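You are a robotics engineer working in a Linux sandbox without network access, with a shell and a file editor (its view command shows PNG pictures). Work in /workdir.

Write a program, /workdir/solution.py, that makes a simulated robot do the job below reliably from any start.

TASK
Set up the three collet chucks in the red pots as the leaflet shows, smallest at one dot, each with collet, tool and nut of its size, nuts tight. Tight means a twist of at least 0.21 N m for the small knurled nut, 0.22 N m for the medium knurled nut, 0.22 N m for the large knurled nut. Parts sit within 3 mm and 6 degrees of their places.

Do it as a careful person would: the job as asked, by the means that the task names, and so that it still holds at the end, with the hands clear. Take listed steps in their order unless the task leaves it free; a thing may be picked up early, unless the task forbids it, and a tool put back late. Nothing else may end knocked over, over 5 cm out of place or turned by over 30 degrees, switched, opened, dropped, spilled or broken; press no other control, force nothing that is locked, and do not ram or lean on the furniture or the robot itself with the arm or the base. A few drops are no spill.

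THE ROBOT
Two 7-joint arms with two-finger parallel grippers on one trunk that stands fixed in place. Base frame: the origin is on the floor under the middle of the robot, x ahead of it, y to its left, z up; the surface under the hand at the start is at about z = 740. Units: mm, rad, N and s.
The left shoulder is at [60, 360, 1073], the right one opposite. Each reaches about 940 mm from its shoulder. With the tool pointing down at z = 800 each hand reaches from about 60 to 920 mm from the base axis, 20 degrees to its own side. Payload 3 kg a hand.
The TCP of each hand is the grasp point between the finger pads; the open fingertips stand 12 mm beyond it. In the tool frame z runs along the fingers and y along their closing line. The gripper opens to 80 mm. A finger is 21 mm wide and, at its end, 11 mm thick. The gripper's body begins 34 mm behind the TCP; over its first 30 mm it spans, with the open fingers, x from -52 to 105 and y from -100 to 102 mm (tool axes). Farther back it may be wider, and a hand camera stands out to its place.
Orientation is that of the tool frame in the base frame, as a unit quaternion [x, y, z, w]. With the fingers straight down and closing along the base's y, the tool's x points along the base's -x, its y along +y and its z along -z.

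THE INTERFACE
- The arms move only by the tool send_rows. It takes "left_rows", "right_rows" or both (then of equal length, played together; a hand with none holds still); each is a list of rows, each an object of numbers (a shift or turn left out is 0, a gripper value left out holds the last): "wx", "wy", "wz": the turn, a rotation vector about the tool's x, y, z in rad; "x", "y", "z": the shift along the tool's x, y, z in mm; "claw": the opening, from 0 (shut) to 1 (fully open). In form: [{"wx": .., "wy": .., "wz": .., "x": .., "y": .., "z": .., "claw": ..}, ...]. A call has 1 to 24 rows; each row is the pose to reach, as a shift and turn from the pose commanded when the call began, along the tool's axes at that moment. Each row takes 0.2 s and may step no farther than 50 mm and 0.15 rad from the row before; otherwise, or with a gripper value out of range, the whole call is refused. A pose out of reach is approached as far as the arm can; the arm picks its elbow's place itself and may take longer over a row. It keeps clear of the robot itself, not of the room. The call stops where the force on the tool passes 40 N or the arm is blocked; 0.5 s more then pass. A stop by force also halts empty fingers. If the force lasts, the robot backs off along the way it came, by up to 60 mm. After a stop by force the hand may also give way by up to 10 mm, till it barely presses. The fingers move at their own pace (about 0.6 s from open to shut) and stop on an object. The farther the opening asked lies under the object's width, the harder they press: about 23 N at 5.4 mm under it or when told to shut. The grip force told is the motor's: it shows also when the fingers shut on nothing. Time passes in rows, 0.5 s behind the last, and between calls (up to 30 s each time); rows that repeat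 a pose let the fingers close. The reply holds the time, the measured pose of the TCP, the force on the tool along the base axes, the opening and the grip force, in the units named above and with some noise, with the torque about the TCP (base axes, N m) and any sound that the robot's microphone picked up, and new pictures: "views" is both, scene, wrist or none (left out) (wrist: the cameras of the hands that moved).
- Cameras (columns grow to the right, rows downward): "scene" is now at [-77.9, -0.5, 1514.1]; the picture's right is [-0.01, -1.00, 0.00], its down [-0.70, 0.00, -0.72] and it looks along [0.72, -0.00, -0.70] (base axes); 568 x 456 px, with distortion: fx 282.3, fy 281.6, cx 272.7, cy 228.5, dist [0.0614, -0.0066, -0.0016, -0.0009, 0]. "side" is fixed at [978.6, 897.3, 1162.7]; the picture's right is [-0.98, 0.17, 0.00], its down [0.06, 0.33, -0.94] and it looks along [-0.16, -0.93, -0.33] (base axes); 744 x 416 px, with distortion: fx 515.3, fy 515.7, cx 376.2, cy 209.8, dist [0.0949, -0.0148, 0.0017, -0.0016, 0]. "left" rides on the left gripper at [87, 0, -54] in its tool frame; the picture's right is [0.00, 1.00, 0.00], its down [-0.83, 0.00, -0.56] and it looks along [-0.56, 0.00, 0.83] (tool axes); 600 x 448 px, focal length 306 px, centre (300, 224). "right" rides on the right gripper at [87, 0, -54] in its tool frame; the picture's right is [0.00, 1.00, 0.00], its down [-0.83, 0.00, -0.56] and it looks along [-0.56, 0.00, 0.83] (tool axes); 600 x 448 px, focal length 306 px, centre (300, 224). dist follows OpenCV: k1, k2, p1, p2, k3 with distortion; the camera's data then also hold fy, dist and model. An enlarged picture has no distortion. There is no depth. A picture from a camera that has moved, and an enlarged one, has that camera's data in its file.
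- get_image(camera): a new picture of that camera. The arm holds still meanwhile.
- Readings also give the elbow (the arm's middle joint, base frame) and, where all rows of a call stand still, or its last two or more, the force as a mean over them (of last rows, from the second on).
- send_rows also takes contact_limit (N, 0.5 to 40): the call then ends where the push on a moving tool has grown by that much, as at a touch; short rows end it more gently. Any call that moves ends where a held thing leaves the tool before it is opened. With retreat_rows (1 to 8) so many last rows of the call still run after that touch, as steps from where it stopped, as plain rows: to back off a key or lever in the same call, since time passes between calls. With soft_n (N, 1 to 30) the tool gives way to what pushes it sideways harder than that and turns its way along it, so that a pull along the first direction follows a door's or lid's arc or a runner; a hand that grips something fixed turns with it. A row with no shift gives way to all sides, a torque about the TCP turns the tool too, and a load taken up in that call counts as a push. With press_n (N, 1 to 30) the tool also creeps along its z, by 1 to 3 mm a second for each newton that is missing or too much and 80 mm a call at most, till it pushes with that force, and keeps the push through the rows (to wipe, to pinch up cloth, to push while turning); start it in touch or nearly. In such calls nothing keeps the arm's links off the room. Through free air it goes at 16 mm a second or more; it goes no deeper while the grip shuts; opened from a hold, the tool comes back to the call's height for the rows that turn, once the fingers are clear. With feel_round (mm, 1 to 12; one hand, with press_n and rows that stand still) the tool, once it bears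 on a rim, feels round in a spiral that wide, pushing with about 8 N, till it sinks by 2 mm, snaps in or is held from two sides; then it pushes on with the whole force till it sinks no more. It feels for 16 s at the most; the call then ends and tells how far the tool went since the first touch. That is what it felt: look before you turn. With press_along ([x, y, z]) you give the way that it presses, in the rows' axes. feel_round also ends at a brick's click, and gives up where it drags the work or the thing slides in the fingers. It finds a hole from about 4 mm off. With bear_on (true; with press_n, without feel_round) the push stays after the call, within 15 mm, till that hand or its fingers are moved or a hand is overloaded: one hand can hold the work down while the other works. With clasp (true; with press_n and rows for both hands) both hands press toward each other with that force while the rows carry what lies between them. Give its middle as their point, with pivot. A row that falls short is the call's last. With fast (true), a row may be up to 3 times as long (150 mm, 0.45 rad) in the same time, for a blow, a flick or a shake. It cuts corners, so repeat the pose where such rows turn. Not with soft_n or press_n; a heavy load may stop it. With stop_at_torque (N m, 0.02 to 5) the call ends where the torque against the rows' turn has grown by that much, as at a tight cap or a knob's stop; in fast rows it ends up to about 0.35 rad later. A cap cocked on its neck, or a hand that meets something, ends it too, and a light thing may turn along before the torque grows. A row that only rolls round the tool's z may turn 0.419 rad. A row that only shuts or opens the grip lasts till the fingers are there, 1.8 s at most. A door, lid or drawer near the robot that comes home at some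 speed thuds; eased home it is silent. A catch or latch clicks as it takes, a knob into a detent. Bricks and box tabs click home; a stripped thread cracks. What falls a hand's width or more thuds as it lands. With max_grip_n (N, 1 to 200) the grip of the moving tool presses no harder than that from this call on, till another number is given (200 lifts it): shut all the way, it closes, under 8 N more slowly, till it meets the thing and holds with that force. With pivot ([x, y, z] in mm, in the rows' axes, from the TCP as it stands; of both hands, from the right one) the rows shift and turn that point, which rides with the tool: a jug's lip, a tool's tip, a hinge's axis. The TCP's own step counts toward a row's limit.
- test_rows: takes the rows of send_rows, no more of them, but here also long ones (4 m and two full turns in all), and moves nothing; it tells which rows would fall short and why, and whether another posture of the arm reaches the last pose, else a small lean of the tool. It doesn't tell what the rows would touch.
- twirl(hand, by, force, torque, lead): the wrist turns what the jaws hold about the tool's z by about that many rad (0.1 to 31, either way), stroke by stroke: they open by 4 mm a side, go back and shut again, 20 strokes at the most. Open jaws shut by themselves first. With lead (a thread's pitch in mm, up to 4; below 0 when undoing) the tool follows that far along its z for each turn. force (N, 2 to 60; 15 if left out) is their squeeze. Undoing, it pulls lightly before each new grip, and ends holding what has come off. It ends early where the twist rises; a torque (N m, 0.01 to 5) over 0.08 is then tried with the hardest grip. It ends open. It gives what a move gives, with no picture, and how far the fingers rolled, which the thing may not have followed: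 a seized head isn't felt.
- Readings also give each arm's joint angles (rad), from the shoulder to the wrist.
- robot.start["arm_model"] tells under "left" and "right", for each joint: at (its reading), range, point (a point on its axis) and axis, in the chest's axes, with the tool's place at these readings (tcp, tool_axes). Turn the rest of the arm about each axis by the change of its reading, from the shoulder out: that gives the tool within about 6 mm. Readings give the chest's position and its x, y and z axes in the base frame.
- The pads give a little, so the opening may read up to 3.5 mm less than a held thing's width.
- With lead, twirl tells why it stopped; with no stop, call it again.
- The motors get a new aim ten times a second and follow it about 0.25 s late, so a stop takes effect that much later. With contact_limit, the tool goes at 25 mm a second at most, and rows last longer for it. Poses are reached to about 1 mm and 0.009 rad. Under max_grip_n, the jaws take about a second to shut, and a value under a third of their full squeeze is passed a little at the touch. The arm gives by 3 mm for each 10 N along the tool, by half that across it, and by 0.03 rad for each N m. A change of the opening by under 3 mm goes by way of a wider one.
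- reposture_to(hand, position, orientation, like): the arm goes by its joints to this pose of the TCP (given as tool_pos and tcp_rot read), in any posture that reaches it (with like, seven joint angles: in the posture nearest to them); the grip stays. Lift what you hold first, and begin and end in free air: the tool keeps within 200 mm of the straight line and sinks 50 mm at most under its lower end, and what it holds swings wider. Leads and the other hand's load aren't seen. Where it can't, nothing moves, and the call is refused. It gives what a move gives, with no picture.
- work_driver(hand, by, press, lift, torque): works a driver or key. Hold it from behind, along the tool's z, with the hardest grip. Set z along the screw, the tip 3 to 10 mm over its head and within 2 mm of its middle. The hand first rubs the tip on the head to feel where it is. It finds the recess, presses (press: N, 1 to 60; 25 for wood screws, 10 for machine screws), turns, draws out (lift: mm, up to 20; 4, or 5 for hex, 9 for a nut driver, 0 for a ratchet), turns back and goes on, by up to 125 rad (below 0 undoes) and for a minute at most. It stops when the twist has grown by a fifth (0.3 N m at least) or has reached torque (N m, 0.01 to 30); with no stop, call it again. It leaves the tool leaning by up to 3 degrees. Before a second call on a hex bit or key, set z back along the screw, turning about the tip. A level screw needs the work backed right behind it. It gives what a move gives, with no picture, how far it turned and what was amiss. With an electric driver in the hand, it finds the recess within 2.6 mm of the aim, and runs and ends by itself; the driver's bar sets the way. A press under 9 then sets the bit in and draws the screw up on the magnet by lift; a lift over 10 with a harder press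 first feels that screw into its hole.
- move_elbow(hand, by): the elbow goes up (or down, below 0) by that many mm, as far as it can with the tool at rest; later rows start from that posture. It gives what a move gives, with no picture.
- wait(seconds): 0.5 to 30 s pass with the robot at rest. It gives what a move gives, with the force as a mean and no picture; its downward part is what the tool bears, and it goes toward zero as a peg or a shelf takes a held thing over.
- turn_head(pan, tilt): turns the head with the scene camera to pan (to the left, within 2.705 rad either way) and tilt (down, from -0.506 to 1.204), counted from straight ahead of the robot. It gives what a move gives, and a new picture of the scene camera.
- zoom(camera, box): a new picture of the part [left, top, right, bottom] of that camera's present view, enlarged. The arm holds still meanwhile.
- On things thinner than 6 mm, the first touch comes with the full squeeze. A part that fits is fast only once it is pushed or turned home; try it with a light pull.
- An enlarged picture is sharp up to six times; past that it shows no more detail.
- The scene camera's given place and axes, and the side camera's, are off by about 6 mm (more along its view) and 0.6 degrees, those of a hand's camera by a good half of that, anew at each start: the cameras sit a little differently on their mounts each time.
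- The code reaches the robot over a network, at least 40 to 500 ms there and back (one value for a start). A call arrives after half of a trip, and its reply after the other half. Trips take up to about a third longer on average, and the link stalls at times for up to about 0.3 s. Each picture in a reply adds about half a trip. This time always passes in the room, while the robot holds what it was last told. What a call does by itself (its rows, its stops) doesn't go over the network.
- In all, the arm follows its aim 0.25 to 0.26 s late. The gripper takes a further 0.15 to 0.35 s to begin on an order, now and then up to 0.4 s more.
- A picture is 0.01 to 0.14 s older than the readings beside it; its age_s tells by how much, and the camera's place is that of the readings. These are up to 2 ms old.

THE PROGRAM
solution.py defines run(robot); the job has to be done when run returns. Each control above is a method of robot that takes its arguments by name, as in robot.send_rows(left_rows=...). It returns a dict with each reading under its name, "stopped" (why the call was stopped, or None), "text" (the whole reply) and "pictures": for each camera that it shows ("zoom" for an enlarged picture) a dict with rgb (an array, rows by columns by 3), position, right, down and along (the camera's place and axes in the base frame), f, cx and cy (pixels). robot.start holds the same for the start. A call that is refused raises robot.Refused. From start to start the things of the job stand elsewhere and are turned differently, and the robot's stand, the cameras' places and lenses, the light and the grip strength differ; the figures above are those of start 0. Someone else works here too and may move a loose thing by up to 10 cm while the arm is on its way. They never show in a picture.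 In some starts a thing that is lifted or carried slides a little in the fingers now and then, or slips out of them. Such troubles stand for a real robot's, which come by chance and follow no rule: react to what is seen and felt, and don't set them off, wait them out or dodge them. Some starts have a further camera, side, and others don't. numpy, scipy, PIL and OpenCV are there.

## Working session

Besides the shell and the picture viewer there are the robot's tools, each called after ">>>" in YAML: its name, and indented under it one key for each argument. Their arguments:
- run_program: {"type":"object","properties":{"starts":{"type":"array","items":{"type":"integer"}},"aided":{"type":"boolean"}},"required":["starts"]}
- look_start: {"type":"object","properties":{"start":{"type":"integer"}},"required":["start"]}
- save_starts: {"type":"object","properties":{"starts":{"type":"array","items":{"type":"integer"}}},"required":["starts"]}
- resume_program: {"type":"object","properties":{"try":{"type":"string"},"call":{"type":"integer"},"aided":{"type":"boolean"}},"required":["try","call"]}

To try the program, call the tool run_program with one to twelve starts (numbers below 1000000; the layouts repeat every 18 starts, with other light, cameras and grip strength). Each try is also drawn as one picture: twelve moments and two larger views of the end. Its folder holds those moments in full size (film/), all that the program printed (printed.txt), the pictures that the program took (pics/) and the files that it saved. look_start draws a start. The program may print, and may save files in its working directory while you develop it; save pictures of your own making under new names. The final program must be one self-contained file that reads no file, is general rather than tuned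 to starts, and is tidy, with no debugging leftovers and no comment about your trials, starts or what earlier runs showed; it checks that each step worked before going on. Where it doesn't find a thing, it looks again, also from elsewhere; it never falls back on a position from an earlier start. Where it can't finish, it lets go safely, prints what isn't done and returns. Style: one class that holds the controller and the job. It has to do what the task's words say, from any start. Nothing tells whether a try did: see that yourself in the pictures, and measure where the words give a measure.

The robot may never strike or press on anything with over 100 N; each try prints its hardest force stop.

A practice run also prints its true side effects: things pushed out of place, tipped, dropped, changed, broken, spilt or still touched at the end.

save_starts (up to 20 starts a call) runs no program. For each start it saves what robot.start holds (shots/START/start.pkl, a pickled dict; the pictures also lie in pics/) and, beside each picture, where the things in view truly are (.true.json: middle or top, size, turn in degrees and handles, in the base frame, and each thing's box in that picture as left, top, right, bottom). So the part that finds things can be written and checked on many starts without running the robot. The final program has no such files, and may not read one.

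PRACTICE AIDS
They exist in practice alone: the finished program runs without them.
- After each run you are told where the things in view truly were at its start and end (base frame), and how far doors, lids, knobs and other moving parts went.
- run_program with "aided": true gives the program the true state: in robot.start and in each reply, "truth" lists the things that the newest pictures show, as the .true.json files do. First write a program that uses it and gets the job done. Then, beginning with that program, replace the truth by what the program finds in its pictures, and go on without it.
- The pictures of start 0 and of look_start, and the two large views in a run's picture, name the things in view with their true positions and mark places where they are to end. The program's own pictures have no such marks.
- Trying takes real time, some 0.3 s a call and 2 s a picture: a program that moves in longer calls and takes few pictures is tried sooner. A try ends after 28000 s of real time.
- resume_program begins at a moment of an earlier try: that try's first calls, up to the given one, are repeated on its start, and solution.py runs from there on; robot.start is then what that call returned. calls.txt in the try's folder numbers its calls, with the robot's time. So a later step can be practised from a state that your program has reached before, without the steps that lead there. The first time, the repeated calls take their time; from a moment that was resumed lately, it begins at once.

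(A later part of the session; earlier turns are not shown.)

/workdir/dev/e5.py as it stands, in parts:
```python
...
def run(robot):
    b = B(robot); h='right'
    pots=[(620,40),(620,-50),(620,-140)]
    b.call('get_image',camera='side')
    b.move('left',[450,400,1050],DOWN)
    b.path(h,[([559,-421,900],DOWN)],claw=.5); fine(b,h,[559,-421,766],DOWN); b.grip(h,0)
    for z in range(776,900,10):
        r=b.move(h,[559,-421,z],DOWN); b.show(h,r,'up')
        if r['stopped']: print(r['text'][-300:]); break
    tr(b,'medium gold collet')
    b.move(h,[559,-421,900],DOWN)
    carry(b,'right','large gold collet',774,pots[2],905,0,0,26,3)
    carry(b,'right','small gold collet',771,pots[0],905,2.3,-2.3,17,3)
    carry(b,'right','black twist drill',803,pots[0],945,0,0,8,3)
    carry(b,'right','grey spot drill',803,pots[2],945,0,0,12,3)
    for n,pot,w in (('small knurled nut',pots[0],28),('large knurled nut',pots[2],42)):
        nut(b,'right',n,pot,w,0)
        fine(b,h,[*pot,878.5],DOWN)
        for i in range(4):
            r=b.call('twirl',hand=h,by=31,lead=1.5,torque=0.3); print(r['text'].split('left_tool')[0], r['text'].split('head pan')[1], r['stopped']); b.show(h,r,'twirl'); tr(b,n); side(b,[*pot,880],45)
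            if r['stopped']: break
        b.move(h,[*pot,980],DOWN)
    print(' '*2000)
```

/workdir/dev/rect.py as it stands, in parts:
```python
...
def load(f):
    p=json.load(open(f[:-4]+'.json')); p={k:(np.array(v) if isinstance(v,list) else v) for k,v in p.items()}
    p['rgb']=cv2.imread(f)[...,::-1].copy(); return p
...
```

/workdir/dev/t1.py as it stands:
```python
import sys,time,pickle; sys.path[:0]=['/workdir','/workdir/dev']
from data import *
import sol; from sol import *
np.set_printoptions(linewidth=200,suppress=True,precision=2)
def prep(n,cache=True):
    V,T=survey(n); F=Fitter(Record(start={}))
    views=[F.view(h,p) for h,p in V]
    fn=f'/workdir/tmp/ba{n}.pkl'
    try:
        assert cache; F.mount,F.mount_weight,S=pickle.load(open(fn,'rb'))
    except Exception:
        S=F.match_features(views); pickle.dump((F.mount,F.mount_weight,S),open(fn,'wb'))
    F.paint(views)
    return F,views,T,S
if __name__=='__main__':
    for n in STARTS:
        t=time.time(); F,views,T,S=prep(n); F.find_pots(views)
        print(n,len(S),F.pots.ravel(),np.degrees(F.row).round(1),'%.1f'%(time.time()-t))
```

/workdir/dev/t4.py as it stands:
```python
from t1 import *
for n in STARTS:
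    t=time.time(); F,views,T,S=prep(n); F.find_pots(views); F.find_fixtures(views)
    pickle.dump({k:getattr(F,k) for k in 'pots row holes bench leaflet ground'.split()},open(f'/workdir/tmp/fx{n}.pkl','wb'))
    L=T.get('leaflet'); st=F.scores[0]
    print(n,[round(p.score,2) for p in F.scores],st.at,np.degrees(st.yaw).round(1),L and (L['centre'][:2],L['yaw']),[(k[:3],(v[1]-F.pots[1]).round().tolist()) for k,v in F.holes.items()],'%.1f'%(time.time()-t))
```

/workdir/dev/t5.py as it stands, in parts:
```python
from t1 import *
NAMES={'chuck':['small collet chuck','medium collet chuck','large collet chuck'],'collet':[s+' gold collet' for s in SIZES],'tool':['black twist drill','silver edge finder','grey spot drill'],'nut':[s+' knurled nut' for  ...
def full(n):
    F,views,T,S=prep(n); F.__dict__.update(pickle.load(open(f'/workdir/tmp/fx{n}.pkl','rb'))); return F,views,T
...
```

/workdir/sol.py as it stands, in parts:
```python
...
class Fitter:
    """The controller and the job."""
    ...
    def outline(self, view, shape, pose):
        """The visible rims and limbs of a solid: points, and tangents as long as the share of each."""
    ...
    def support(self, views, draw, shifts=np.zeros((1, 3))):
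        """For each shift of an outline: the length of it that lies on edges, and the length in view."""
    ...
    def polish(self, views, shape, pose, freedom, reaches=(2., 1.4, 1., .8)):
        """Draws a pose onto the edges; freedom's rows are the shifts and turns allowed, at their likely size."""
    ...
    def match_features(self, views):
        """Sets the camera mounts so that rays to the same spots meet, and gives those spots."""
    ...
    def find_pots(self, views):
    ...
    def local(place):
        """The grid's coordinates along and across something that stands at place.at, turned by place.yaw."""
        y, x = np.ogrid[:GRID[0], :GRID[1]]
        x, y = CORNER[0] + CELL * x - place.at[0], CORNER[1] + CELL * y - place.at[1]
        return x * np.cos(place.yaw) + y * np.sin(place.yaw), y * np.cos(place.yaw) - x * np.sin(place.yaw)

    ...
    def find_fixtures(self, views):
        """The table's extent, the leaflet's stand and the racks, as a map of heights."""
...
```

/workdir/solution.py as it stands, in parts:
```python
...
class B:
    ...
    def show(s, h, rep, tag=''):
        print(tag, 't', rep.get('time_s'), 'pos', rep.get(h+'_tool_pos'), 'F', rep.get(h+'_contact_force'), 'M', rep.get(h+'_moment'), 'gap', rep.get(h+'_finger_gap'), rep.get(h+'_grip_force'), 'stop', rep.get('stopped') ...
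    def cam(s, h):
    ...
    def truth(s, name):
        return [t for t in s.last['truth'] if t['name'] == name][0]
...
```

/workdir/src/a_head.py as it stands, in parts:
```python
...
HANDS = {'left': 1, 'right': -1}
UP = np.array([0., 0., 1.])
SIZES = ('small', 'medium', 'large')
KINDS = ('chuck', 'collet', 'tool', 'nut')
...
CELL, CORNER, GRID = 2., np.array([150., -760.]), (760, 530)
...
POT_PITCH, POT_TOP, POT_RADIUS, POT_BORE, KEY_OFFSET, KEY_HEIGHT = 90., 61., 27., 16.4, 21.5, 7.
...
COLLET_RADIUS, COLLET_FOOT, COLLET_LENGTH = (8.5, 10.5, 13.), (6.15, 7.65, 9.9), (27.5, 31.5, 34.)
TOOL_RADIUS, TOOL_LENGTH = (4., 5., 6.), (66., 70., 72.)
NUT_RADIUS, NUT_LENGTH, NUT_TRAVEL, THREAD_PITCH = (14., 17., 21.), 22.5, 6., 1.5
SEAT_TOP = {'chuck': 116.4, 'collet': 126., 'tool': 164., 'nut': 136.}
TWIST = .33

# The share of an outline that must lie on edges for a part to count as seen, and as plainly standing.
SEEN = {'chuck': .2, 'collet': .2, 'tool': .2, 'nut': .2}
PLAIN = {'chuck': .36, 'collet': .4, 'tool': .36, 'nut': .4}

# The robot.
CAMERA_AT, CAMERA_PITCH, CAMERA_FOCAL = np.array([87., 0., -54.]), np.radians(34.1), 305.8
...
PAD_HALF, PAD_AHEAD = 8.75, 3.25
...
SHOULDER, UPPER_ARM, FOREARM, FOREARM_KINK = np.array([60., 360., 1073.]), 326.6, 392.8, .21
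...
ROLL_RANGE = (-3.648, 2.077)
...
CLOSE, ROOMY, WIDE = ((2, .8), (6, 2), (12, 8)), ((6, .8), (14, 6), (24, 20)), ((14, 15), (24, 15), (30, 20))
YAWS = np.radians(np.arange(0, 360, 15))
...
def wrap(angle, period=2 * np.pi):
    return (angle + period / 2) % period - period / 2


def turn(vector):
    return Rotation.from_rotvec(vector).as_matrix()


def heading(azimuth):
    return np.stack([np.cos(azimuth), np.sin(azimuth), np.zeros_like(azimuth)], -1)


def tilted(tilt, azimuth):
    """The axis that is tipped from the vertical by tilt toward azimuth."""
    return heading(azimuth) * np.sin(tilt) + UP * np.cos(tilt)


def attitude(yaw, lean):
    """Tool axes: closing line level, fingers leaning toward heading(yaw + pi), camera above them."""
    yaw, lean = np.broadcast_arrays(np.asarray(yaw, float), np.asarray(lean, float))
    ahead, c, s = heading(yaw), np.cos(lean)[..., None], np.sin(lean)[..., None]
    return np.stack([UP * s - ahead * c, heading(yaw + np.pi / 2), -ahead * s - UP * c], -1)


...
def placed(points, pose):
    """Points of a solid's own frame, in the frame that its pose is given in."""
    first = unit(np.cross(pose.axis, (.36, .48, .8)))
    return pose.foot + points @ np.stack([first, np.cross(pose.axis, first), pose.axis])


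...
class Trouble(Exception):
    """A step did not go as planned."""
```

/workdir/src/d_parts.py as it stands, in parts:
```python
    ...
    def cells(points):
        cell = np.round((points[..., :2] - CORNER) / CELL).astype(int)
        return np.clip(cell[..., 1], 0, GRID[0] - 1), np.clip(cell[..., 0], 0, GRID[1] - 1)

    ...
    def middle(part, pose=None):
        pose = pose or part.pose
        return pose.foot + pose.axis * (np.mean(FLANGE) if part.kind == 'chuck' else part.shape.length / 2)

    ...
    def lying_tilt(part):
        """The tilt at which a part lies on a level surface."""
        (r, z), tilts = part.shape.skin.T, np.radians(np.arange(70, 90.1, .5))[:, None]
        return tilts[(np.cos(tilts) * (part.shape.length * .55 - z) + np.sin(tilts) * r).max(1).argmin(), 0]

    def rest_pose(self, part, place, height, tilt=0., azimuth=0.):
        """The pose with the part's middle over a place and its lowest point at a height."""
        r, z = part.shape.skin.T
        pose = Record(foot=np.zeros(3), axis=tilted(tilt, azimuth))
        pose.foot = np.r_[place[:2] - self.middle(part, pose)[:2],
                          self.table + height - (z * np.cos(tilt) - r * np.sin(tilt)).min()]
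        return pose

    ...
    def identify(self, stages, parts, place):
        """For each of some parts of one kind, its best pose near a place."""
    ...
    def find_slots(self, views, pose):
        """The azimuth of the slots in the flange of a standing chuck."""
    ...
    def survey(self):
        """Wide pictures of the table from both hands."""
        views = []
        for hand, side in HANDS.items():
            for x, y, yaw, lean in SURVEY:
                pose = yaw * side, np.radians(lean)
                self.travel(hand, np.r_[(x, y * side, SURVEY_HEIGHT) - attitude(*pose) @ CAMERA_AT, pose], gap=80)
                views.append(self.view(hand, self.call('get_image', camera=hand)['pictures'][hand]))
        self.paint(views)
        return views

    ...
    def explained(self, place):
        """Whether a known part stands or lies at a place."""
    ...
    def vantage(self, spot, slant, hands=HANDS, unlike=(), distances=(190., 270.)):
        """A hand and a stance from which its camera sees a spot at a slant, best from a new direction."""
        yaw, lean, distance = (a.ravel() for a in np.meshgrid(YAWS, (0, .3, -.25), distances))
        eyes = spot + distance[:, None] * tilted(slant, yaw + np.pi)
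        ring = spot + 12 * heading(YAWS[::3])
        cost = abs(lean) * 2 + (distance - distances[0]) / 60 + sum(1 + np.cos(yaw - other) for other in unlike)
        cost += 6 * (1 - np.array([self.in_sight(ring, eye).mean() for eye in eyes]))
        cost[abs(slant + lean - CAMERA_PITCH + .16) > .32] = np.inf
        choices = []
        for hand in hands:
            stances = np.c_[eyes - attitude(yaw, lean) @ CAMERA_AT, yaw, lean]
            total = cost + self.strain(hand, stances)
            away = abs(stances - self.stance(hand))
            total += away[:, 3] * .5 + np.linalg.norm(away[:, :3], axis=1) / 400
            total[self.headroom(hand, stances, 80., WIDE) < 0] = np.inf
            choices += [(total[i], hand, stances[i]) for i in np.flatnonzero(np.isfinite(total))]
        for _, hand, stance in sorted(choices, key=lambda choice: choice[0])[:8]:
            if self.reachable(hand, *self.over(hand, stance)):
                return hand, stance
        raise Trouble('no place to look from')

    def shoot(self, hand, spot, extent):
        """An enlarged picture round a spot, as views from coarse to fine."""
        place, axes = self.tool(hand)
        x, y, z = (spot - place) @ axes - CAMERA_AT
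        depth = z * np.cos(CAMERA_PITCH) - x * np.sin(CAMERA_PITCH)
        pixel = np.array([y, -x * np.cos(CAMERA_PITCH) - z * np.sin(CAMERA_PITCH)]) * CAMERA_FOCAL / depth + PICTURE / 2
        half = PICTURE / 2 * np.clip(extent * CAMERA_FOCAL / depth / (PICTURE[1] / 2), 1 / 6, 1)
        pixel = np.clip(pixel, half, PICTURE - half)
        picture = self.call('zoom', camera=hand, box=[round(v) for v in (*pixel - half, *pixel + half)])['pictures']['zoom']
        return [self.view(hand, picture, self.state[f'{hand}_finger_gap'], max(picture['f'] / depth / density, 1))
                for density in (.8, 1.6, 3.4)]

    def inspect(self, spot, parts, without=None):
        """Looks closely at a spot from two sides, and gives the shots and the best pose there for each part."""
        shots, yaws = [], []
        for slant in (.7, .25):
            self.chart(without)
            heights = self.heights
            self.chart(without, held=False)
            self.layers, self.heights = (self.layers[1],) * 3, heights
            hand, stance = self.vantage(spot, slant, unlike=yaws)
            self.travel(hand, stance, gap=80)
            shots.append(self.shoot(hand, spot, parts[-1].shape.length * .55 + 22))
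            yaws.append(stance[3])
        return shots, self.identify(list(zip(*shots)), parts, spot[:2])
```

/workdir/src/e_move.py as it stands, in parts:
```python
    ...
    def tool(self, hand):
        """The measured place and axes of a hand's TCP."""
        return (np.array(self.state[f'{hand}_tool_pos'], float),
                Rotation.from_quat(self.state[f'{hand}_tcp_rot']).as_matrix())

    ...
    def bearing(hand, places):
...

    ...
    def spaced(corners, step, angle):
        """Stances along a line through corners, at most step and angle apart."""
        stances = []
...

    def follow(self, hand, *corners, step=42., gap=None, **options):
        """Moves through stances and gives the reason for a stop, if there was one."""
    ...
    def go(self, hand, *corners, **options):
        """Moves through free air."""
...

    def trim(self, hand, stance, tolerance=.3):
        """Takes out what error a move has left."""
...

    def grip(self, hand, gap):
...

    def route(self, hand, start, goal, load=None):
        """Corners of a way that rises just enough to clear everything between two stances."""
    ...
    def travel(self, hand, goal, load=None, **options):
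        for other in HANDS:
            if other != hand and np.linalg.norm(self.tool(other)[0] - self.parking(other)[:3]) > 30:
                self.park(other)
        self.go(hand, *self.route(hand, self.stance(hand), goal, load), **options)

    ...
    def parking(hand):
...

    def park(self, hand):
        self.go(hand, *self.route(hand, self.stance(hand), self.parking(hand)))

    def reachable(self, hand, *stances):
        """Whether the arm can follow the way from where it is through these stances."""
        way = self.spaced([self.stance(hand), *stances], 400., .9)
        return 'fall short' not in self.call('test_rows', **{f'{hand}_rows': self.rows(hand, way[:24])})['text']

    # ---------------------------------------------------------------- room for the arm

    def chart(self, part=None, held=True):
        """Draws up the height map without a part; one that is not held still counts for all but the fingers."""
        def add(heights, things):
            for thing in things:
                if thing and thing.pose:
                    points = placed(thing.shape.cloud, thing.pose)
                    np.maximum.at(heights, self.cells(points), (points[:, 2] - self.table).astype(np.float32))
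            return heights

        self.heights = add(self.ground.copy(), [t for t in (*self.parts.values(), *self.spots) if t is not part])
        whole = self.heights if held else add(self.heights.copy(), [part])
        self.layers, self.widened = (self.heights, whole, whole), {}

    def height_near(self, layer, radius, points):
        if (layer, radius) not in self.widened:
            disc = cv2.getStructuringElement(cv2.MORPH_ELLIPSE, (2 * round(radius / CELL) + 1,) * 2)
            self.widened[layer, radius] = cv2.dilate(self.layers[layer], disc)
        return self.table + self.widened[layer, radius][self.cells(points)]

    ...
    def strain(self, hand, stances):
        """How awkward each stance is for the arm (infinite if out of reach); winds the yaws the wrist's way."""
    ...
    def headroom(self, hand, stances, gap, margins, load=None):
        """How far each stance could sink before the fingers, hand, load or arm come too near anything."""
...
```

```bash
cd /workdir && python3 - <<'E'
s=open('src/e_move.py').read()
a=s.index("    def chart("); b=s.index("    def height_near(")
s=s[:a]+'''    def chart(self, part=None, counts=(True, True, True)):
        """Draws up the height maps: one of what may hide a part, and one each for the fingers, hand and arm.

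        counts tells for which of the three the part itself is in the way.
        """
        def add(heights, things):
            heights = heights.copy()
            for thing in things:
                if thing and thing.pose:
                    points = placed(thing.shape.cloud, thing.pose)
                    np.maximum.at(heights, self.cells(points), (points[:, 2] - self.table).astype(np.float32))
            return heights

        self.heights = add(self.ground, [other for other in self.parts.values() if other is not part])
        rest = add(self.heights, self.spots)
        whole = add(rest, [part])
        self.layers, self.widened = [whole if count else rest for count in counts], {}

'''+s[b:]
s=s.replace('''    def reachable(self, hand, *stances):
        """Whether the arm can follow the way from where it is through these stances."""
        way = self.spaced([self.stance(hand), *stances], 400., .9)
''','''    def reachable(self, hand, *stances):
        """Whether the arm can get from where it is to each of these stances in turn, over the top."""
        corners = [self.stance(hand)]
        for stance in stances:
            height = max(corners[-1][2], stance[2])
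            corners += [np.r_[corners[-1][:2], height, corners[-1][3:]], np.r_[stance[:2], height, stance[3:]], stance]
        way = self.spaced(corners, 400., .9)
''')
open('src/e_move.py','w').write(s)
s=open('src/d_parts.py').read()
s=s.replace("self.reachable(hand, *self.over(hand, stance))","self.reachable(hand, stance)")
a=s.index("    def inspect(")
s=s[:a]+'''    def inspect(self, spot, parts):
        """Looks closely at a spot from two sides, and gives the shots and the best pose there for each part."""
        self.chart(parts[0] if len(parts) == 1 else None)
        shots, yaws = [], []
        for slant in (.7, .25):
            hand, stance = self.vantage(spot, slant, unlike=yaws)
            self.travel(hand, stance, gap=80)
            shots.append(self.shoot(hand, spot, parts[-1].shape.length * .55 + 22))
            yaws.append(stance[3])
        return shots, self.identify(list(zip(*shots)), parts, spot[:2])

    def calibrate(self):
        """Surveys the table, sets the cameras right and finds the fixtures."""
        views = self.first_survey = self.survey()
        spots = self.match_features(views)
        level = spots[abs(spots[:, 2] - self.table) < 15, 2]
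        self.table = np.median(level[abs(level - np.median(level)) < 3])
        self.find_pots(views)
        self.find_fixtures(views)
        self.find_spots(views)
        close = []
        for hand in reversed(HANDS):
            yaws = []
            for slant in (.7, .25, .7, .25):
                hand, stance = self.vantage(np.r_[self.pots[1], self.table + POT_TOP + 15], slant, [hand], yaws)
                self.travel(hand, stance)
                close.append(self.view(hand, self.call('get_image', camera=hand)['pictures'][hand]))
                yaws.append(stance[3])
        self.refine_mounts(views + close)

    def accept(self, part, pose, shots):
        part.pose, part.shots = pose, shots
        pose.slots = None
        if part.kind == 'chuck' and pose.axis[2] > .99:
            pose.slots = self.find_slots([shot[-1] for shot in shots], pose)

    def try_spots(self, kind):
        """Inspects the noted spots until all parts of a kind are known."""
        for spot in [spot for spot in self.spots if spot.kind == kind]:
            lost = [part for part in self.parts.values() if part.kind == kind and not part.pose]
            if lost and not self.explained(spot.place):
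                height = self.middle(lost[0], spot.pose)[2]
                shots, poses = self.inspect(np.r_[spot.place, height], lost)
                part, pose = max(zip(lost, poses), key=lambda fit: fit[1].merit)
                if pose.match > SEEN[kind]:
                    self.accept(part, pose, shots)
        self.spots = [spot for spot in self.spots if spot.kind != kind and not self.explained(spot.place)]

    def look_again(self, part):
        """Inspects a part where it is thought to be; it is lost if it is not seen there."""
        shots, (pose,) = self.inspect(self.middle(part), [part])
        if pose.match > SEEN[part.kind]:
            self.accept(part, pose, shots)
        else:
            part.pose = None

'''
open('src/d_parts.py','w').write(s)
E
cat > src/f_plan.py <<'E'
    # ---------------------------------------------------------------- choosing grasps

    def seat(self, part):
        """The pose in which a part is to be let go: on the axis of the part or pot that takes it."""
        place = self.pots[part.size]
        if part.kind != 'chuck':
            below = self.parts['collet' if part.kind == 'tool' else 'chuck', part.size]
            place = (below.pose.foot + below.pose.axis * below.shape.length)[:2]
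        return Record(foot=np.r_[place, self.table + SEAT_TOP[part.kind] - part.shape.length], axis=UP,
                      slots=self.row + np.pi / 2 if part.kind == 'chuck' else None)

    def options(self, part, pose, leeway=None, keyed=False):
        """The ways to hold a part at a pose, as lists of (cost, stance, gap), by the hold that they make.

        The hand may stay higher by leeway; without one, by as much as leaves the part between the pads.
        A keyed hold also fixes where the chuck's slots are in the hand.
        """
        tilt, azimuth = np.arccos(np.clip(pose.axis[2], -1, 1)), np.arctan2(pose.axis[1], pose.axis[0])
        if np.sin(tilt) < .12:
            ways = [(yaw + (pose.slots if keyed else 0), np.pi * (tilt > 1), i % 12 if keyed else None)
                    for i, yaw in enumerate(YAWS)]
        else:
            ways = [(azimuth, tilt, None), (azimuth + np.pi, -tilt, None)]
        found = {}
        for hand, (number, (height, width, least, most)) in itertools.product(HANDS, enumerate(part.grips)):
            holds = [(slant, key, yaw, wrap(np.radians(slant) + tipped)) for yaw, tipped, key in ways
                     for slant in range(-175, 181, 5) if least <= abs(slant) <= most]
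            holds = [hold for hold in holds if -.9 < hold[3] < 1.25]
            if not holds:
                continue
            yaw, lean = np.array([hold[2:] for hold in holds]).T
            stances = np.c_[pose.foot + pose.axis * height - PAD_AHEAD * attitude(yaw, lean)[..., 2], yaw, lean]
            costs = self.strain(hand, stances) + 2 * abs(lean) + .4 * number
            limit = np.full(len(holds), leeway) if leeway else (
                PAD_HALF * (np.cos(lean) + abs(np.sin(lean))) - 2.5 if np.sin(tilt) > .5 else
                np.full(len(holds), 2. + 6 * number))
            usable, gaps = np.flatnonzero(np.isfinite(costs)), np.full(len(holds), width + 8)
            if len(usable):
                rise = np.maximum(-self.headroom(hand, stances[usable], width + 8, CLOSE), 0)
                stances[usable, 2] += rise
                costs[usable] += .2 * rise + 1.2
                usable = usable[rise <= limit[usable]]
            if len(usable):
                roomy = usable[self.headroom(hand, stances[usable], width + 16, ROOMY) > -.01]
                costs[roomy] -= 1.2
                gaps[roomy] += 8
            for i in usable:
                found.setdefault((hand, number, *holds[i][:2]), []).append((costs[i], stances[i], gaps[i]))
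        return found

    def clearings(self):
        """Free places on the table, well away from everything and in reach of both arms if possible."""
        room = cv2.distanceTransform((self.bench & (self.layers[0] == 0)).astype(np.uint8), cv2.DIST_L2, 5) * CELL
        far = np.maximum(*[np.hypot(*self.local(Record(at=SHOULDER[:2] * (1, side), yaw=0))) for side in (1, -1)])
        worth = (np.minimum(room, 110) - .25 * np.maximum(far - 640, 0) + 100) * (room > 45)
        places = []
        for _ in range(3):
            places.append(CORNER + CELL * np.array(cv2.minMaxLoc(worth)[3]))
            worth[np.hypot(*self.local(Record(at=places[-1], yaw=0))) < 110] = 0
        return places

    def layovers(self, part):
        """Poses on the table from which a part can be gripped anew, each with the ways to put it so and to take it."""
        lying, stops = self.lying_tilt(part), []
        for place in self.clearings():
            rests = [[(lying + extra, azimuth) for extra in (0, -.3, .3, .45)] for azimuth in YAWS[::2]]
            if part.kind in ('collet', 'nut'):
                rests.append([(0, 0)])
            for rest in rests:
                poses = [self.rest_pose(part, place, 0, *way) for way in rest]
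                puts = [(pose, self.options(part, pose, 6.), 4 * abs(way[0] - rest[0][0]))
                        for pose, way in zip(poses, rest)]
                stops.append(Record(puts=puts, takes=self.options(part, poses[0]), onward=np.inf))
        return stops

    @staticmethod
    def cheapest(takes, puts):
        """The least cost of a move by one of some holds to one of some targets."""
        return min((min(way[0] for way in takes[hold]) + min(way[0] for way in ways[hold]) + extra
                    for _, ways, extra in puts for hold in ways if hold in takes), default=np.inf)

    def plan(self, part):
        """The next move of a part: straight to its seat if that is easy, else by way of the table."""
        seat, keyed = self.seat(part), part.kind == 'chuck' and part.pose.slots is not None
        self.chart(part, (False, True, True))
        takes = {**self.options(part, part.pose), **(self.options(part, part.pose, keyed=True) if keyed else {})}
        self.chart(part, (False, False, False))
        finals = [(seat, self.options(part, seat, EARLY[part.kind], seat.slots is not None), 0)]
        if part.kind == 'chuck' and not (keyed and self.at_pot(part)):
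            on_keys = Record(foot=seat.foot + UP * KEY_HEIGHT, axis=UP)
            finals.append((on_keys, self.options(part, on_keys, EARLY[part.kind]), MOVE_COST))
        puts = finals
        if self.cheapest(takes, finals) > MOVE_COST + 3:
            stops = self.layovers(part)
            for _ in range(2):
                for stop in stops:
                    stop.onward = self.cheapest(stop.takes, puts) + MOVE_COST
                puts = finals + [(pose, ways, extra + stop.onward) for stop in stops if np.isfinite(stop.onward)
                                 for pose, ways, extra in stop.puts]
        moves = []
        for target, ways, extra in puts:
            for hold in ways.keys() & takes.keys():
                now = self.stance(hold[0])
                moves += [Record(hand=hold[0], grip=part.grips[hold[1]], target=target, take=take, put=put,
                                 open=opening, release=release,
                                 cost=first + second + extra + .1 * (abs(take[3] - now[3]) + abs(put[3] - take[3])))
                          for first, take, opening in takes[hold] for second, put, release in ways[hold]]
        for move in sorted(moves, key=lambda move: move.cost)[:25]:
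            if self.reachable(move.hand, move.take, move.put + RISE * 50, move.put):
                return move
        raise Trouble(f'no way was found to grip the {part.name}')

    def at_pot(self, part, pose=None):
        return np.linalg.norm(self.middle(part, pose)[:2] - self.pots[part.size]) < 8

E
cat > src/g_job.py <<'E'
    # ---------------------------------------------------------------- handling

    def relative(self, hand, pose):
        place, axes = self.tool(hand)
        return Record(foot=(pose.foot - place) @ axes, axis=pose.axis @ axes)

    def absolute(self, hand, hold):
        place, axes = self.tool(hand)
        return Record(foot=place + axes @ hold.foot, axis=axes @ hold.axis)

    def take(self, part, move):
        """Grips a part, after a last look from just above it, and gives its pose in the hand."""
        hand, width = move.hand, move.grip[1]
        self.chart(part)
        lift = max(-self.headroom(hand, move.take[None], 80., ROOMY)[0], 40.)
        self.travel(hand, move.take + RISE * lift, gap=80)
        shot = self.shoot(hand, self.middle(part), part.shape.length * .55 + 22)
        seen = self.polish(shot[1:2], part.shape, part.pose, 4 * np.eye(6)[:2], (4., 2.))
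        seen = self.polish(shot[2:], part.shape, seen, 4 * np.eye(6)[:2], (1.6, 1.))
        shift = seen.foot - part.pose.foot
        if seen.match < .6 * part.pose.match or np.linalg.norm(shift) > 2:
            raise Trouble(f'the {part.name} is no longer where it was')
        stance = move.take + np.r_[shift, 0, 0] / 2
        self.go(hand, stance + RISE * lift, gap=move.open)
        self.trim(hand, stance + RISE * lift, 1.)
        if self.follow(hand, stance + RISE * 3, step=5., contact_limit=6):
            raise Trouble(f'the hand met something beside the {part.name}')
        self.follow(hand, stance, contact_limit=4)
        if self.tool(hand)[0][2] > stance[2] + 2.5:
            raise Trouble(f'the hand did not get down to the {part.name}')
        self.carrying = Record(hand=hand, back=stance)
        gap = self.grip(hand, 0)
        if not width - 4.2 < gap < width + 1.5:
            raise Trouble(f'the fingers closed to {gap} mm on the {part.name}')
        hold = self.relative(hand, Record(foot=part.pose.foot + shift / 2, axis=part.pose.axis))
        hold.foot[1] = hold.axis[1] = 0
        return hold

    def check_hold(self, part, move, hold):
        """The pose of a part in the hand, as the hand's camera shows it; it may have slid."""
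        hand = move.hand
        if not move.grip[1] - 5 < self.state[f'{hand}_finger_gap']:
            raise Trouble(f'the {part.name} has left the fingers')
        pose, axes = self.absolute(hand, hold), self.tool(hand)[1]
        shot = self.shoot(hand, pose.foot + pose.axis * part.shape.length / 2, part.shape.length * .45 + 16)
        freedom = np.zeros((4, 6))
        freedom[:3, :3], freedom[3, 3:] = axes.T * [[1], [.3], [1]], axes[:, 1] * .03
        pads, slid = pose.foot + pose.axis * move.grip[0], []
        for angle in np.radians(np.arange(-24, 25, 2)):
            swing = turn(axes[:, 1] * angle)
            swung = Record(foot=pads + swing @ (pose.foot - pads), axis=swing @ pose.axis)
            shifts = np.array([along * swung.axis + aside * np.cross(axes[:, 1], swung.axis)
                               for along in np.arange(-14, 5.1, 1) for aside in np.arange(-5, 5.1, 1)])
            found, total = self.support(shot[1:2], lambda view: self.outline(view, part.shape, swung), shifts)
            merit = found / total - .003 * np.linalg.norm(shifts, axis=1) - .1 * abs(angle)
            slid.append(Record(foot=swung.foot + shifts[merit.argmax()], axis=swung.axis, merit=merit.max()))
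        kept = self.polish(shot[2:], part.shape, pose, freedom * .08, (1.6, 1.))
        slid = max(slid, key=lambda pose: pose.merit)
        for view in shot[1:]:
            slid = self.polish([view], part.shape, slid, freedom, (1.6, 1.))
        self.note_hold(part, shot, pose, kept, slid)
        return self.relative(hand, slid if slid.match > kept.match + .06 else kept)

    def stance_for(self, move, hold):
        """The stance that brings a held part to the move's target, its yaw as planned."""
        yaw, axis = move.put[3], move.target.axis
        lean = wrap(np.arctan2(hold.axis[0], -hold.axis[2]) + np.arctan2(axis @ heading(yaw), axis[2]))
        return np.r_[move.target.foot - attitude(yaw, lean) @ hold.foot, yaw, lean]

    def insert(self, part, move, hold):
        """Lowers a held part into its seat from just above; tells whether it went in."""
        hand, depth = move.hand, ENTRY[part.kind](part.size)
        for _ in range(3):
            hold = self.check_hold(part, move, hold)
            stance = self.stance_for(move, hold)
            self.go(hand, stance + RISE * (depth + 4))
            self.trim(hand, stance + RISE * (depth + 4))
            self.follow(hand, stance - RISE * 2, step=5., contact_limit=8 if part.kind == 'chuck' else 4)
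            if self.tool(hand)[0][2] - stance[2] > 9 and part.kind != 'chuck':
                self.call('send_rows', **{f'{hand}_rows': [{'z': 0.}] * 3}, press_n=6, feel_round=4,
                          press_along=list(-self.tool(hand)[1][2]))
                if self.tool(hand)[0][2] - stance[2] > 3:
                    self.follow(hand, np.r_[self.stance(hand)[:2], stance[2] - 2, stance[3:]], step=5., contact_limit=4)
            if self.tool(hand)[0][2] - stance[2] < 9:
                return True
            self.go(hand, np.r_[self.stance(hand)[:2], stance[2] + depth + 15, stance[3:]], step=10.)
        return False

    def handle(self, part):
        """Makes one move with a part and looks where it has come to."""
        move = self.plan(part)
        hand, to_seat = move.hand, self.at_pot(part, move.target)
        hold = self.take(part, move)
        self.chart(part, (False, False, False))
        if part.kind == 'chuck' and to_seat and self.at_pot(part) and abs(move.put[4] - move.take[4]) < .02:
            stance = self.stance_for(move, hold)
            self.go(hand, self.stance(hand) + RISE * 3)
            self.go(hand, np.r_[stance[:2], self.tool(hand)[0][2], stance[3:]])
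            self.follow(hand, stance - RISE * 2, step=3., contact_limit=8)
        else:
            self.go(hand, self.stance(hand) + RISE * 30, step=10.)
            above = ENTRY[part.kind](part.size) + 20 if to_seat else 30
            self.travel(hand, self.stance_for(move, hold) + RISE * above, placed(part.shape.cloud[::12], hold))
            if to_seat:
                if not self.insert(part, move, hold):
                    raise Trouble(f'the {part.name} did not go in')
            else:
                self.follow(hand, self.stance_for(move, self.check_hold(part, move, hold)) - RISE * 2,
                            step=5., contact_limit=4)
        part.pose = Record(foot=move.target.foot, axis=move.target.axis)
        self.let_go(hand, move.release)
        self.look_again(part)

    def let_go(self, hand, gap):
        self.grip(hand, gap)
        self.carrying = None
        self.go(hand, self.stance(hand) + RISE * 45, step=15.)

    def rise_of(self, part):
        """How far a part in its pot stands above its seat; None if it is elsewhere or awry."""
        if part.pose and part.pose.axis[2] > np.cos(np.radians(5)):
            top, seat = part.pose.foot + part.pose.axis * part.shape.length, self.seat(part)
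            if np.linalg.norm(top[:2] - seat.foot[:2]) < 2.5:
                return top[2] - self.table - SEAT_TOP[part.kind]
        return None

    def tighten(self, part):
        """Screws down a nut that sits on its thread until the twist is reached."""
        self.chart(part, (False, True, True))
        centre = np.r_[self.seat(part).foot[:2], self.table + SEAT_TOP['nut'] + 4.5]
        hand = min(HANDS, key=lambda hand: np.linalg.norm(centre - SHOULDER * (1, HANDS[hand], 1)))
        start = np.r_[centre, self.bearing(hand, centre) + HANDS[hand] * np.mean(ROLL_RANGE), 0]
        start[2] += min(self.rise_of(part), 0)
        self.travel(hand, start + RISE * 45, gap=part.grips[0][1] + 14)
        self.trim(hand, start + RISE * 45, 1.)
        if self.follow(hand, start, step=5., contact_limit=5):
            raise Trouble(f'the hand met something over the {part.name}')
        self.trim(hand, start)
        tight = False
        for _ in range(5):
            reply = self.call('twirl', hand=hand, by=31, lead=THREAD_PITCH, torque=TWIST)
            if reply['stopped']:
                tight = 'torque asked' in reply['stopped']
                break
        self.go(hand, self.stance(hand) + RISE * 45, step=15.)
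        self.look_again(part)
        rise = self.rise_of(part)
        part.done = tight and rise is not None and abs(rise + NUT_TRAVEL) < 1.8

    def advance(self, part):
        """Takes the next step with a part whose pose is known."""
        rise = self.rise_of(part)
        if part.kind == 'nut' and rise is not None and rise < 2.5:
            self.tighten(part)
        else:
            self.handle(part)
            rise = self.rise_of(part)
            part.done = part.kind != 'nut' and rise is not None and abs(rise) < 2

    def recover(self, part):
        """Gets the hands clear after a step went wrong, putting back what is held."""
        if self.carrying:
            hand, back = self.carrying.hand, self.carrying.back
            if self.state[f'{hand}_finger_gap'] > 2:
                self.chart(part, (False, False, False))
                self.follow(hand, *self.route(hand, self.stance(hand) + RISE * 50, back + RISE * 50))
                self.follow(hand, back, step=5., contact_limit=4)
            self.grip(hand, self.state[f'{hand}_finger_gap'] + 10)
            self.carrying = None
        for hand in HANDS:
            if self.tool(hand)[0][2] < self.table + 200:
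                self.follow(hand, self.stance(hand) + RISE * 60, step=15.)

    def search(self, kind):
        """Finds the lost parts of a kind, with a new survey if the noted spots do not hold them."""
        self.try_spots(kind)
        if not all(part.pose for part in self.parts.values() if part.kind == kind):
            self.find_spots(self.survey())
            self.try_spots(kind)

    def work(self):
        self.calibrate()
        for kind in KINDS:
            parts = [part for part in self.parts.values() if part.kind == kind]
            while not all(part.done for part in parts):
                part = min((part for part in parts if not part.done), key=lambda part: part.tries)
                if part.tries >= 6:
                    raise Trouble(f'the {part.name} could not be set up')
                try:
                    if not all(other.pose for other in parts):
                        self.search(kind)
                    if not part.pose:
                        raise Trouble(f'the {part.name} was not found')
                    self.advance(part)
                    part.tries += .3
                except Trouble as trouble:
                    print(f'{trouble}; trying again')
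                    part.tries += 1
                    self.recover(part)
                    if part.pose:
                        self.look_again(part)

    def run(self):
        try:
            self.work()
        except (Trouble, self.robot.Refused) as trouble:
            print(f'Giving up: {trouble}')
        self.chart()
        for hand in HANDS:
            self.park(hand)
        missing = [part.name for part in self.parts.values() if not part.done]
        print('Not done: ' + ', '.join(missing) if missing else 'All three chucks are set up.')

    def note_hold(self, *a):
        pass


def run(robot):
    Fitter(robot).run()
E
python3 - <<'E'
s=open('/workdir/src/a_head.py').read()
s=s.replace("TWIST = .33\n","""TWIST = .33
# How far above its seat a part may be let go, and how deep it goes in from the first possible touch.
EARLY = {'chuck': 1., 'collet': 5., 'tool': 5., 'nut': 1.}
ENTRY = {'chuck': lambda size: 47., 'collet': lambda size: COLLET_LENGTH[size] - 9.6,
         'tool': lambda size: TOOL_LENGTH[size] - 38., 'nut': lambda size: 50.5}
MOVE_COST = 3.
""").replace("UP = np.array([0., 0., 1.])","UP, RISE = np.array([0., 0., 1.]), np.array([0., 0., 1., 0., 0.])")
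open('/workdir/src/a_head.py','w').write(s)
E
cat > src/z_debug.py <<'E'


# ======================================================================= DEBUG (dev only)
import pickle, time, traceback
NAMES={'chuck':['small collet chuck','medium collet chuck','large collet chuck'],'collet':[s+' gold collet' for s in SIZES],'tool':['black twist drill','silver edge finder','grey spot drill'],'nut':[s+' knurled nut' for s in SIZES]}
np.set_printoptions(linewidth=200,suppress=True,precision=2)
class Dbg(Fitter):
    n=0; truth={}; t=0; k=0
    def log(s,*a): print(f'[{s.n} {s.t:.0f}s]',*a,flush=True)
    def call(s,name,**a):
        r=super().call(name,**a); s.n+=1; s.t=r.get('time_s',s.t)
        if r.get('truth'): s.truth={t['name']:t for t in r['truth']}
        if name=='test_rows':
            if 'fall short' in r['text']: s.log('TEST',r['text'][:150])
        elif r.get('stopped') or name=='twirl' or 'feel_round' in a:
            h=a.get('hand') or [k for k in a if k.endswith('_rows')][0][:-5]
            s.log('  ',name,'feel' if 'feel_round' in a else '',str(r['stopped'])[:50],r[h+'_tool_pos'],r[h+'_contact_force'],r[h+'_finger_gap'],r['text'].split('head pan')[-1][25:300].replace('\n',' '))
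        return r
    def err(s,part,pose):
        t=s.truth.get(NAMES[part.kind][part.size]); c=pose.foot+pose.axis*part.shape.length/2
        o=f'{c} tilt {np.degrees(np.arccos(np.clip(pose.axis[2],-1,1))):.1f} m {getattr(pose,"match",0):.2f}'
        if t: o+=f' ERR {(c-t["centre"]).round(1)} ttilt {t["tilt"]}'
        if getattr(pose,'slots',None) is not None: o+=f' slots {np.degrees(pose.slots):.1f}'+(f' true {(t["yaw"]+90)%180}' if t else '')
        return o
    def dump(s,tag,**d):
        s.k+=1
        d.update(mount=s.mount,table=s.table,pots=s.pots,holes=s.holes,row=s.row,truth=s.truth,heights=s.heights.astype(np.float16),poses={k:p.pose for k,p in s.parts.items()})
        import gzip; pickle.dump(d,gzip.open(f'd{s.n:03d}_{tag}.pkl.gz','wb',1))
    def pics(s,shots): return [(v[0].hand,{k:x for k,x in v[0].picture.items()},v[0].gap) for v in shots]
    def refine_mounts(s,views):
        s.log('pre',s.pots.ravel(),s.table,*[m*[1,1,1,57,57,57] for m in s.mount.values()])
        s.dump('calib',views=s.pics([[v] for v in views]),weight=s.mount_weight,ground=s.ground,bench=s.bench,leaflet=s.leaflet,spots=[(p.kind,p.place,p.pose) for p in s.spots])
        super().refine_mounts(views)
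        s.log('cal',s.pots.ravel(),s.table,*[m*[1,1,1,57,57,57] for m in s.mount.values()])
    def find_spots(s,v):
        super().find_spots(v); s.log('spots',' '.join(f'{p.kind[:2]}({p.place[0]:.0f},{p.place[1]:.0f}){p.pose.merit:.0f}' for p in s.spots))
    def inspect(s,spot,parts):
        t=time.process_time(); shots,poses=super().inspect(spot,parts)
        s.dump('insp',spot=spot,keys=[(p.kind,p.size) for p in parts],shots=s.pics(shots),fits=poses)
        s.log('insp',parts[0].kind,spot.round(),' '.join(f'{p.size}:{q.match:.2f}/{q.merit:.0f}' for p,q in zip(parts,poses)),f'cpu {time.process_time()-t:.1f}')
        return shots,poses
    def accept(s,part,pose,shots):
        super().accept(part,pose,shots); s.log(' =',part.name,s.err(part,pose))
    def plan(s,part):
        t=time.process_time(); m=super().plan(part)
        s.log('PLAN',part.name,m.hand,m.grip[0],m.take,m.put,m.open,m.release,f'cost {m.cost:.1f} cpu {time.process_time()-t:.1f}'); return m
    def take(s,part,move):
        h=super().take(part,move); s.log(' took',s.state[move.hand+'_finger_gap'],s.stance(move.hand)-move.take,h.foot,h.axis); return h
    def note_hold(s,part,shot,pose,kept,slid):
        s.dump('hold',key=(part.kind,part.size),shots=s.pics([shot]),fits=[pose,kept,slid],tool=s.tool(shot[0].hand))
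        s.log(' hold dead',s.err(part,pose)); s.log('      kept',s.err(part,kept)); s.log('      slid',s.err(part,slid))
    def let_go(s,hand,gap):
        s.log(' let go at',s.stance(hand)); super().let_go(hand,gap)
def run(robot):
    d=Dbg(robot)
    try: d.run()
    except Exception: traceback.print_exc(); print(traceback.format_exc())
    print(' '*1500); print('END',d.n,d.t,[p.name for p in d.parts.values() if not p.done])
E
cat > build.sh <<'E'
#!/bin/sh
cd /workdir; cat src/[a-y]_*.py > sol.py
if [ "$1" = dbg ]; then cat sol.py src/z_debug.py > solution.py; fi
if [ "$1" = final ]; then cp sol.py solution.py; fi
E
./build.sh dbg; python3 -m pyflakes sol.py 2>&1 | head; python3 -c "
import sol
F=sol.Fitter(sol.Record(start={})); print(F.finger.shape,F.body.shape,F.bowl.shape,[ (k,len(p.shape.cloud),round(float(F.lying_tilt(p))*57.3,1)) for k,p in F.parts.items()])"
```

```text
python3.13: No module named pyflakes
(432, 3) (1356, 3) (31, 3) [(('chuck', 0), 6910, 90.0), (('chuck', 1), 7123, 90.0), (('chuck', 2), 7632, 90.0), (('collet', 0), 1101, 82.5), (('collet', 1), 1526, 82.5), (('collet', 2), 2108, 82.5), (('tool', 0), 1046, 90.0), (('tool', 1), 1316, 90.0), (('tool', 2), 1641, 90.0), (('nut', 0), 2097, 90.0), (('nut', 1), 2677, 90.0), (('nut', 2), 3579, 90.0)]
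```

```bash
cd /workdir && sed -i 's/part.shape.length \* .55 - z/part.shape.length * .45 - z/' src/d_parts.py && ./build.sh dbg && python3 dev/t4.py >/dev/null 2>&1; cat > dev/t7.py <<'E'
from t5 import *
def setup(n):
    V,T=survey(n); F=Fitter(Record(start={})); F.__dict__.update(pickle.load(open(f'/workdir/tmp/fx{n}.pkl','rb')))
    F.reachable=lambda *a:True; F.stance=lambda h:F.parking(h)
    for (k,s),p in F.parts.items():
        t=T[NAMES[k][s]]; tilt=np.radians(t['tilt']); az=AZ.get((n,k,s),0)
        ax=tilted(tilt,np.radians(az)); p.pose=Record(foot=np.array(t['centre'])-ax*p.shape.length/2,axis=ax,slots=np.radians(t['yaw']+90) if k=='chuck' and tilt==0 else None)
    return F,T
AZ={}
def sim(F,p,out):
    for i in range(5):
        t=time.time()
        try: m=F.plan(p)
        except Trouble: out.append(f'{p.kind[:2]}{p.size}:NONE'); p.pose=F.seat(p); return
        seat=F.at_pot(p,m.target) and abs(m.target.foot[2]-F.seat(p).foot[2])<1
        out.append(f'{p.kind[:2]}{p.size}{m.hand[0]}{"" if seat else "*"}:{m.cost:.1f}'+(f'({np.degrees(m.take[4]):.0f},{np.degrees(m.put[4]):.0f})' if abs(m.take[4])+abs(m.put[4])>.01 else '')+(f'[{time.time()-t:.0f}s]' if time.time()-t>3 else ''))
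        ax=m.target.axis
        if seat: p.pose=m.target; return
        if ax[2]<.99:
            p.pose=F.rest_pose(p,F.middle(p,m.target),0,F.lying_tilt(p),np.arctan2(ax[1],ax[0])); p.pose.slots=None
        else: p.pose=Record(foot=m.target.foot,axis=ax,slots=.7 if p.kind=='chuck' else None)
if __name__=='__main__':
  for n in (list(map(int,sys.argv[1:])) or STARTS):
    F,T=setup(n); out=[]; t=time.time()
    for p in F.parts.values(): sim(F,p,out)
    print(n,' '.join(out),'%.0fs'%(time.time()-t),flush=True)
E
export OMP_NUM_THREADS=1 OPENBLAS_NUM_THREADS=1; (timeout 400 python3 dev/t7.py 0 1 2 3 4 9 10 > tmp/a.txt & timeout 400 python3 dev/t7.py 12 14 15 16 13 8 > tmp/b.txt; wait); cat tmp/a.txt tmp/b.txt
```

```text
0 ch0r:0.1 ch1r:0.7(5,5) ch2r:0.6(-5,-5) co0l:2.6(-15,-15) co1r:2.0(-15,-15) co2l:0.8 to0l:1.9(-20,-20) to1r:0.8(-10,-10) to2l:0.5 nu0l:2.1(-15,-15) nu1l:1.8(-15,-15) nu2l:1.1(-10,-10) 16s
1 ch0l:0.6(5,5) ch1l:0.5(-5,-5) ch2r:0.4 co0l:1.2(-5,-5) co1r:0.2 co2l:0.6 to0r:0.7(-5,-5) to1r:0.0 to2r:0.0 nu0r:1.5(15,15) nu1l:0.1 nu2l:0.1 20s
2 ch0r:0.1 ch1r:1.5(-15,-15) ch2r:0.4(5,5) co0r:0.9 co1r:1.4 co2l:0.5 to0r:0.2 to1r:0.1 to2r:0.2 nu0r:1.7(20,20) nu1l:0.0 nu2l:1.2(-10,-10) 20s
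3 ch0l:0.3 ch1l:0.4 ch2r:0.2 co0r:1.0(5,5) co1r:1.7(-5,-5) co2r:0.4 to0r:0.2 to1r:0.1 to2r:0.1 nu0r:1.4(10,10) nu1l:0.6(5,5) nu2r:1.3(15,15) 19s
4 ch0l:0.6(5,5) ch1l:0.2 ch2r:0.7(5,5) co0r:2.1 co1r:1.2(5,5) co2r:2.0(5,5) to0r:0.5(5,5) to1r:0.4(5,5) to2r:0.4(5,5) nu0r:1.5(15,15) nu1l:0.2 nu2l:1.4(-10,-10) 20s
9 ch0l:0.8(10,10) ch1l:0.5 ch2l:1.1(15,15) co0l:0.6 co1r:1.1 co2l:0.6 to0r:0.4 to1r:0.2 to2r:0.3 nu0l:0.4 nu1r:0.9(10,10) nu2l:0.2 20s
10 ch0l:0.4(5,5) ch1l:0.2 ch2r:0.1 co0l:0.7 co1r:1.3 co2l:0.7 to0r:0.8(-5,-5) to1r:0.0 to2r:0.0 nu0l:0.2 nu1r:0.9(5,5) nu2l:0.4(5,5) 20s
12 ch0r:0.1[3s] ch1l:0.5 ch2r:0.4(5,5)[3s] co0l:0.7(5,5) co1r:1.2 co2l:0.8(5,5) to0r:0.4 to1r:0.2 to2r:0.3 nu0l:0.9(-5,-5) nu1l:0.8(10,10) nu2l:0.8(10,10) 23s
14 ch0r:0.1 ch1l:0.1 ch2r:0.6(5,5) co0r:1.4 co1r:1.6(15,15) co2r:0.8(5,5) to0r:0.5(5,5) to1r:0.4(5,5) to2r:0.4(5,5) nu0r:1.9(25,25) nu1l:0.7(10,10) nu2l:0.1 21s
15 ch0l:0.4(5,5) ch1l:0.4 ch2r:0.0 co0l:1.1(-5,-5) co1r:0.9 co2l:0.8 to0r:1.6(-15,-15) to1r:0.1 to2r:0.0 nu0l:1.0(-10,-10) nu1l:0.6(5,5) nu2l:0.0 20s
16 ch0l:0.8(5,5) ch1l:0.0 ch2r:0.2 co0l:1.3(-5,-5) co1r:1.5 co2l:0.6 to0r:0.2 to1r:0.0 to2r:0.1 nu0l:1.3(-10,-10) nu1l:0.4(5,5) nu2l:0.0 20s
13 ch0l:0.6(5,5) ch1l*:10.7(-16,-16)[14s] ch1l*:5.8(54,-20) ch1l:0.1 ch2r:0.1 co0r:2.4(10,10) co1l:0.3 co2r:0.9(-5,-5) to0r:1.4(-15,-15) to1r:0.2 to2r:0.0 nu0r:1.6(-15,-15) nu1l:0.0 nu2l:0.0 34s
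8 ch0l:1.1(10,10) ch1l:0.5(5,5) ch2r:0.0 co0l:1.2(10,10) co1r:1.5 co2:NONE to0r:0.9(5,5) to1r:0.1 to2r:0.2 nu0l:0.4 nu1l:0.9(10,10) nu2l:0.6(5,5) 36s
```

```bash
cd /workdir && python3 - <<'E'
s=open('src/f_plan.py').read()
s=s.replace("""                now = self.stance(hold[0])
""","""                now = self.stance(hold[0])
                extra += .6 * self.parked(hold[0]) * 0
""").replace("""                extra += .6 * self.parked(hold[0]) * 0
""","").replace("cost=first + second + extra + .1 *","cost=first + second + extra + .5 * self.parked(hold[0]) + .1 *")
s=s.replace("""                now = self.stance(hold[0])
""","""                now, idle = self.stance(hold[0]), .5 * self.parked(hold[0])
""").replace("extra + .5 * self.parked(hold[0]) + .1","extra + idle + .1")
open('src/f_plan.py','w').write(s)
s=open('src/e_move.py').read()
s=s.replace("if other != hand and np.linalg.norm(self.tool(other)[0] - self.parking(other)[:3]) > 30:","if other != hand and not self.parked(other):")
s=s.replace("""    def park(self, hand):""","""    def parked(self, hand):
        return np.linalg.norm(self.stance(hand)[:3] - self.parking(hand)[:3]) < 30

    def park(self, hand):""")
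open('src/e_move.py','w').write(s)
s=open('src/d_parts.py').read()
s=s.replace("total += away[:, 3] * .5 + np.linalg.norm(away[:, :3], axis=1) / 400","total += away[:, 3] * .5 + np.linalg.norm(away[:, :3], axis=1) / 400 + self.parked(hand)")
s=s.replace("""        views = []
        for hand, side in HANDS.items():
""","""        views = []
        for hand in HANDS:
            self.go(hand, self.stance(hand) + RISE * max(PARK[2] - self.stance(hand)[2], 0))
        for hand, side in HANDS.items():
""")
open('src/d_parts.py','w').write(s)
s=open('src/z_debug.py').read()
s=s.replace("        r=super().call(name,**a);","        if s.t>LIMIT: raise RuntimeError('time limit')\n        r=super().call(name,**a);").replace("class Dbg(","LIMIT=700\nclass Dbg(")
open('src/z_debug.py','w').write(s)
E
./build.sh dbg
```

```text
(no output)
```

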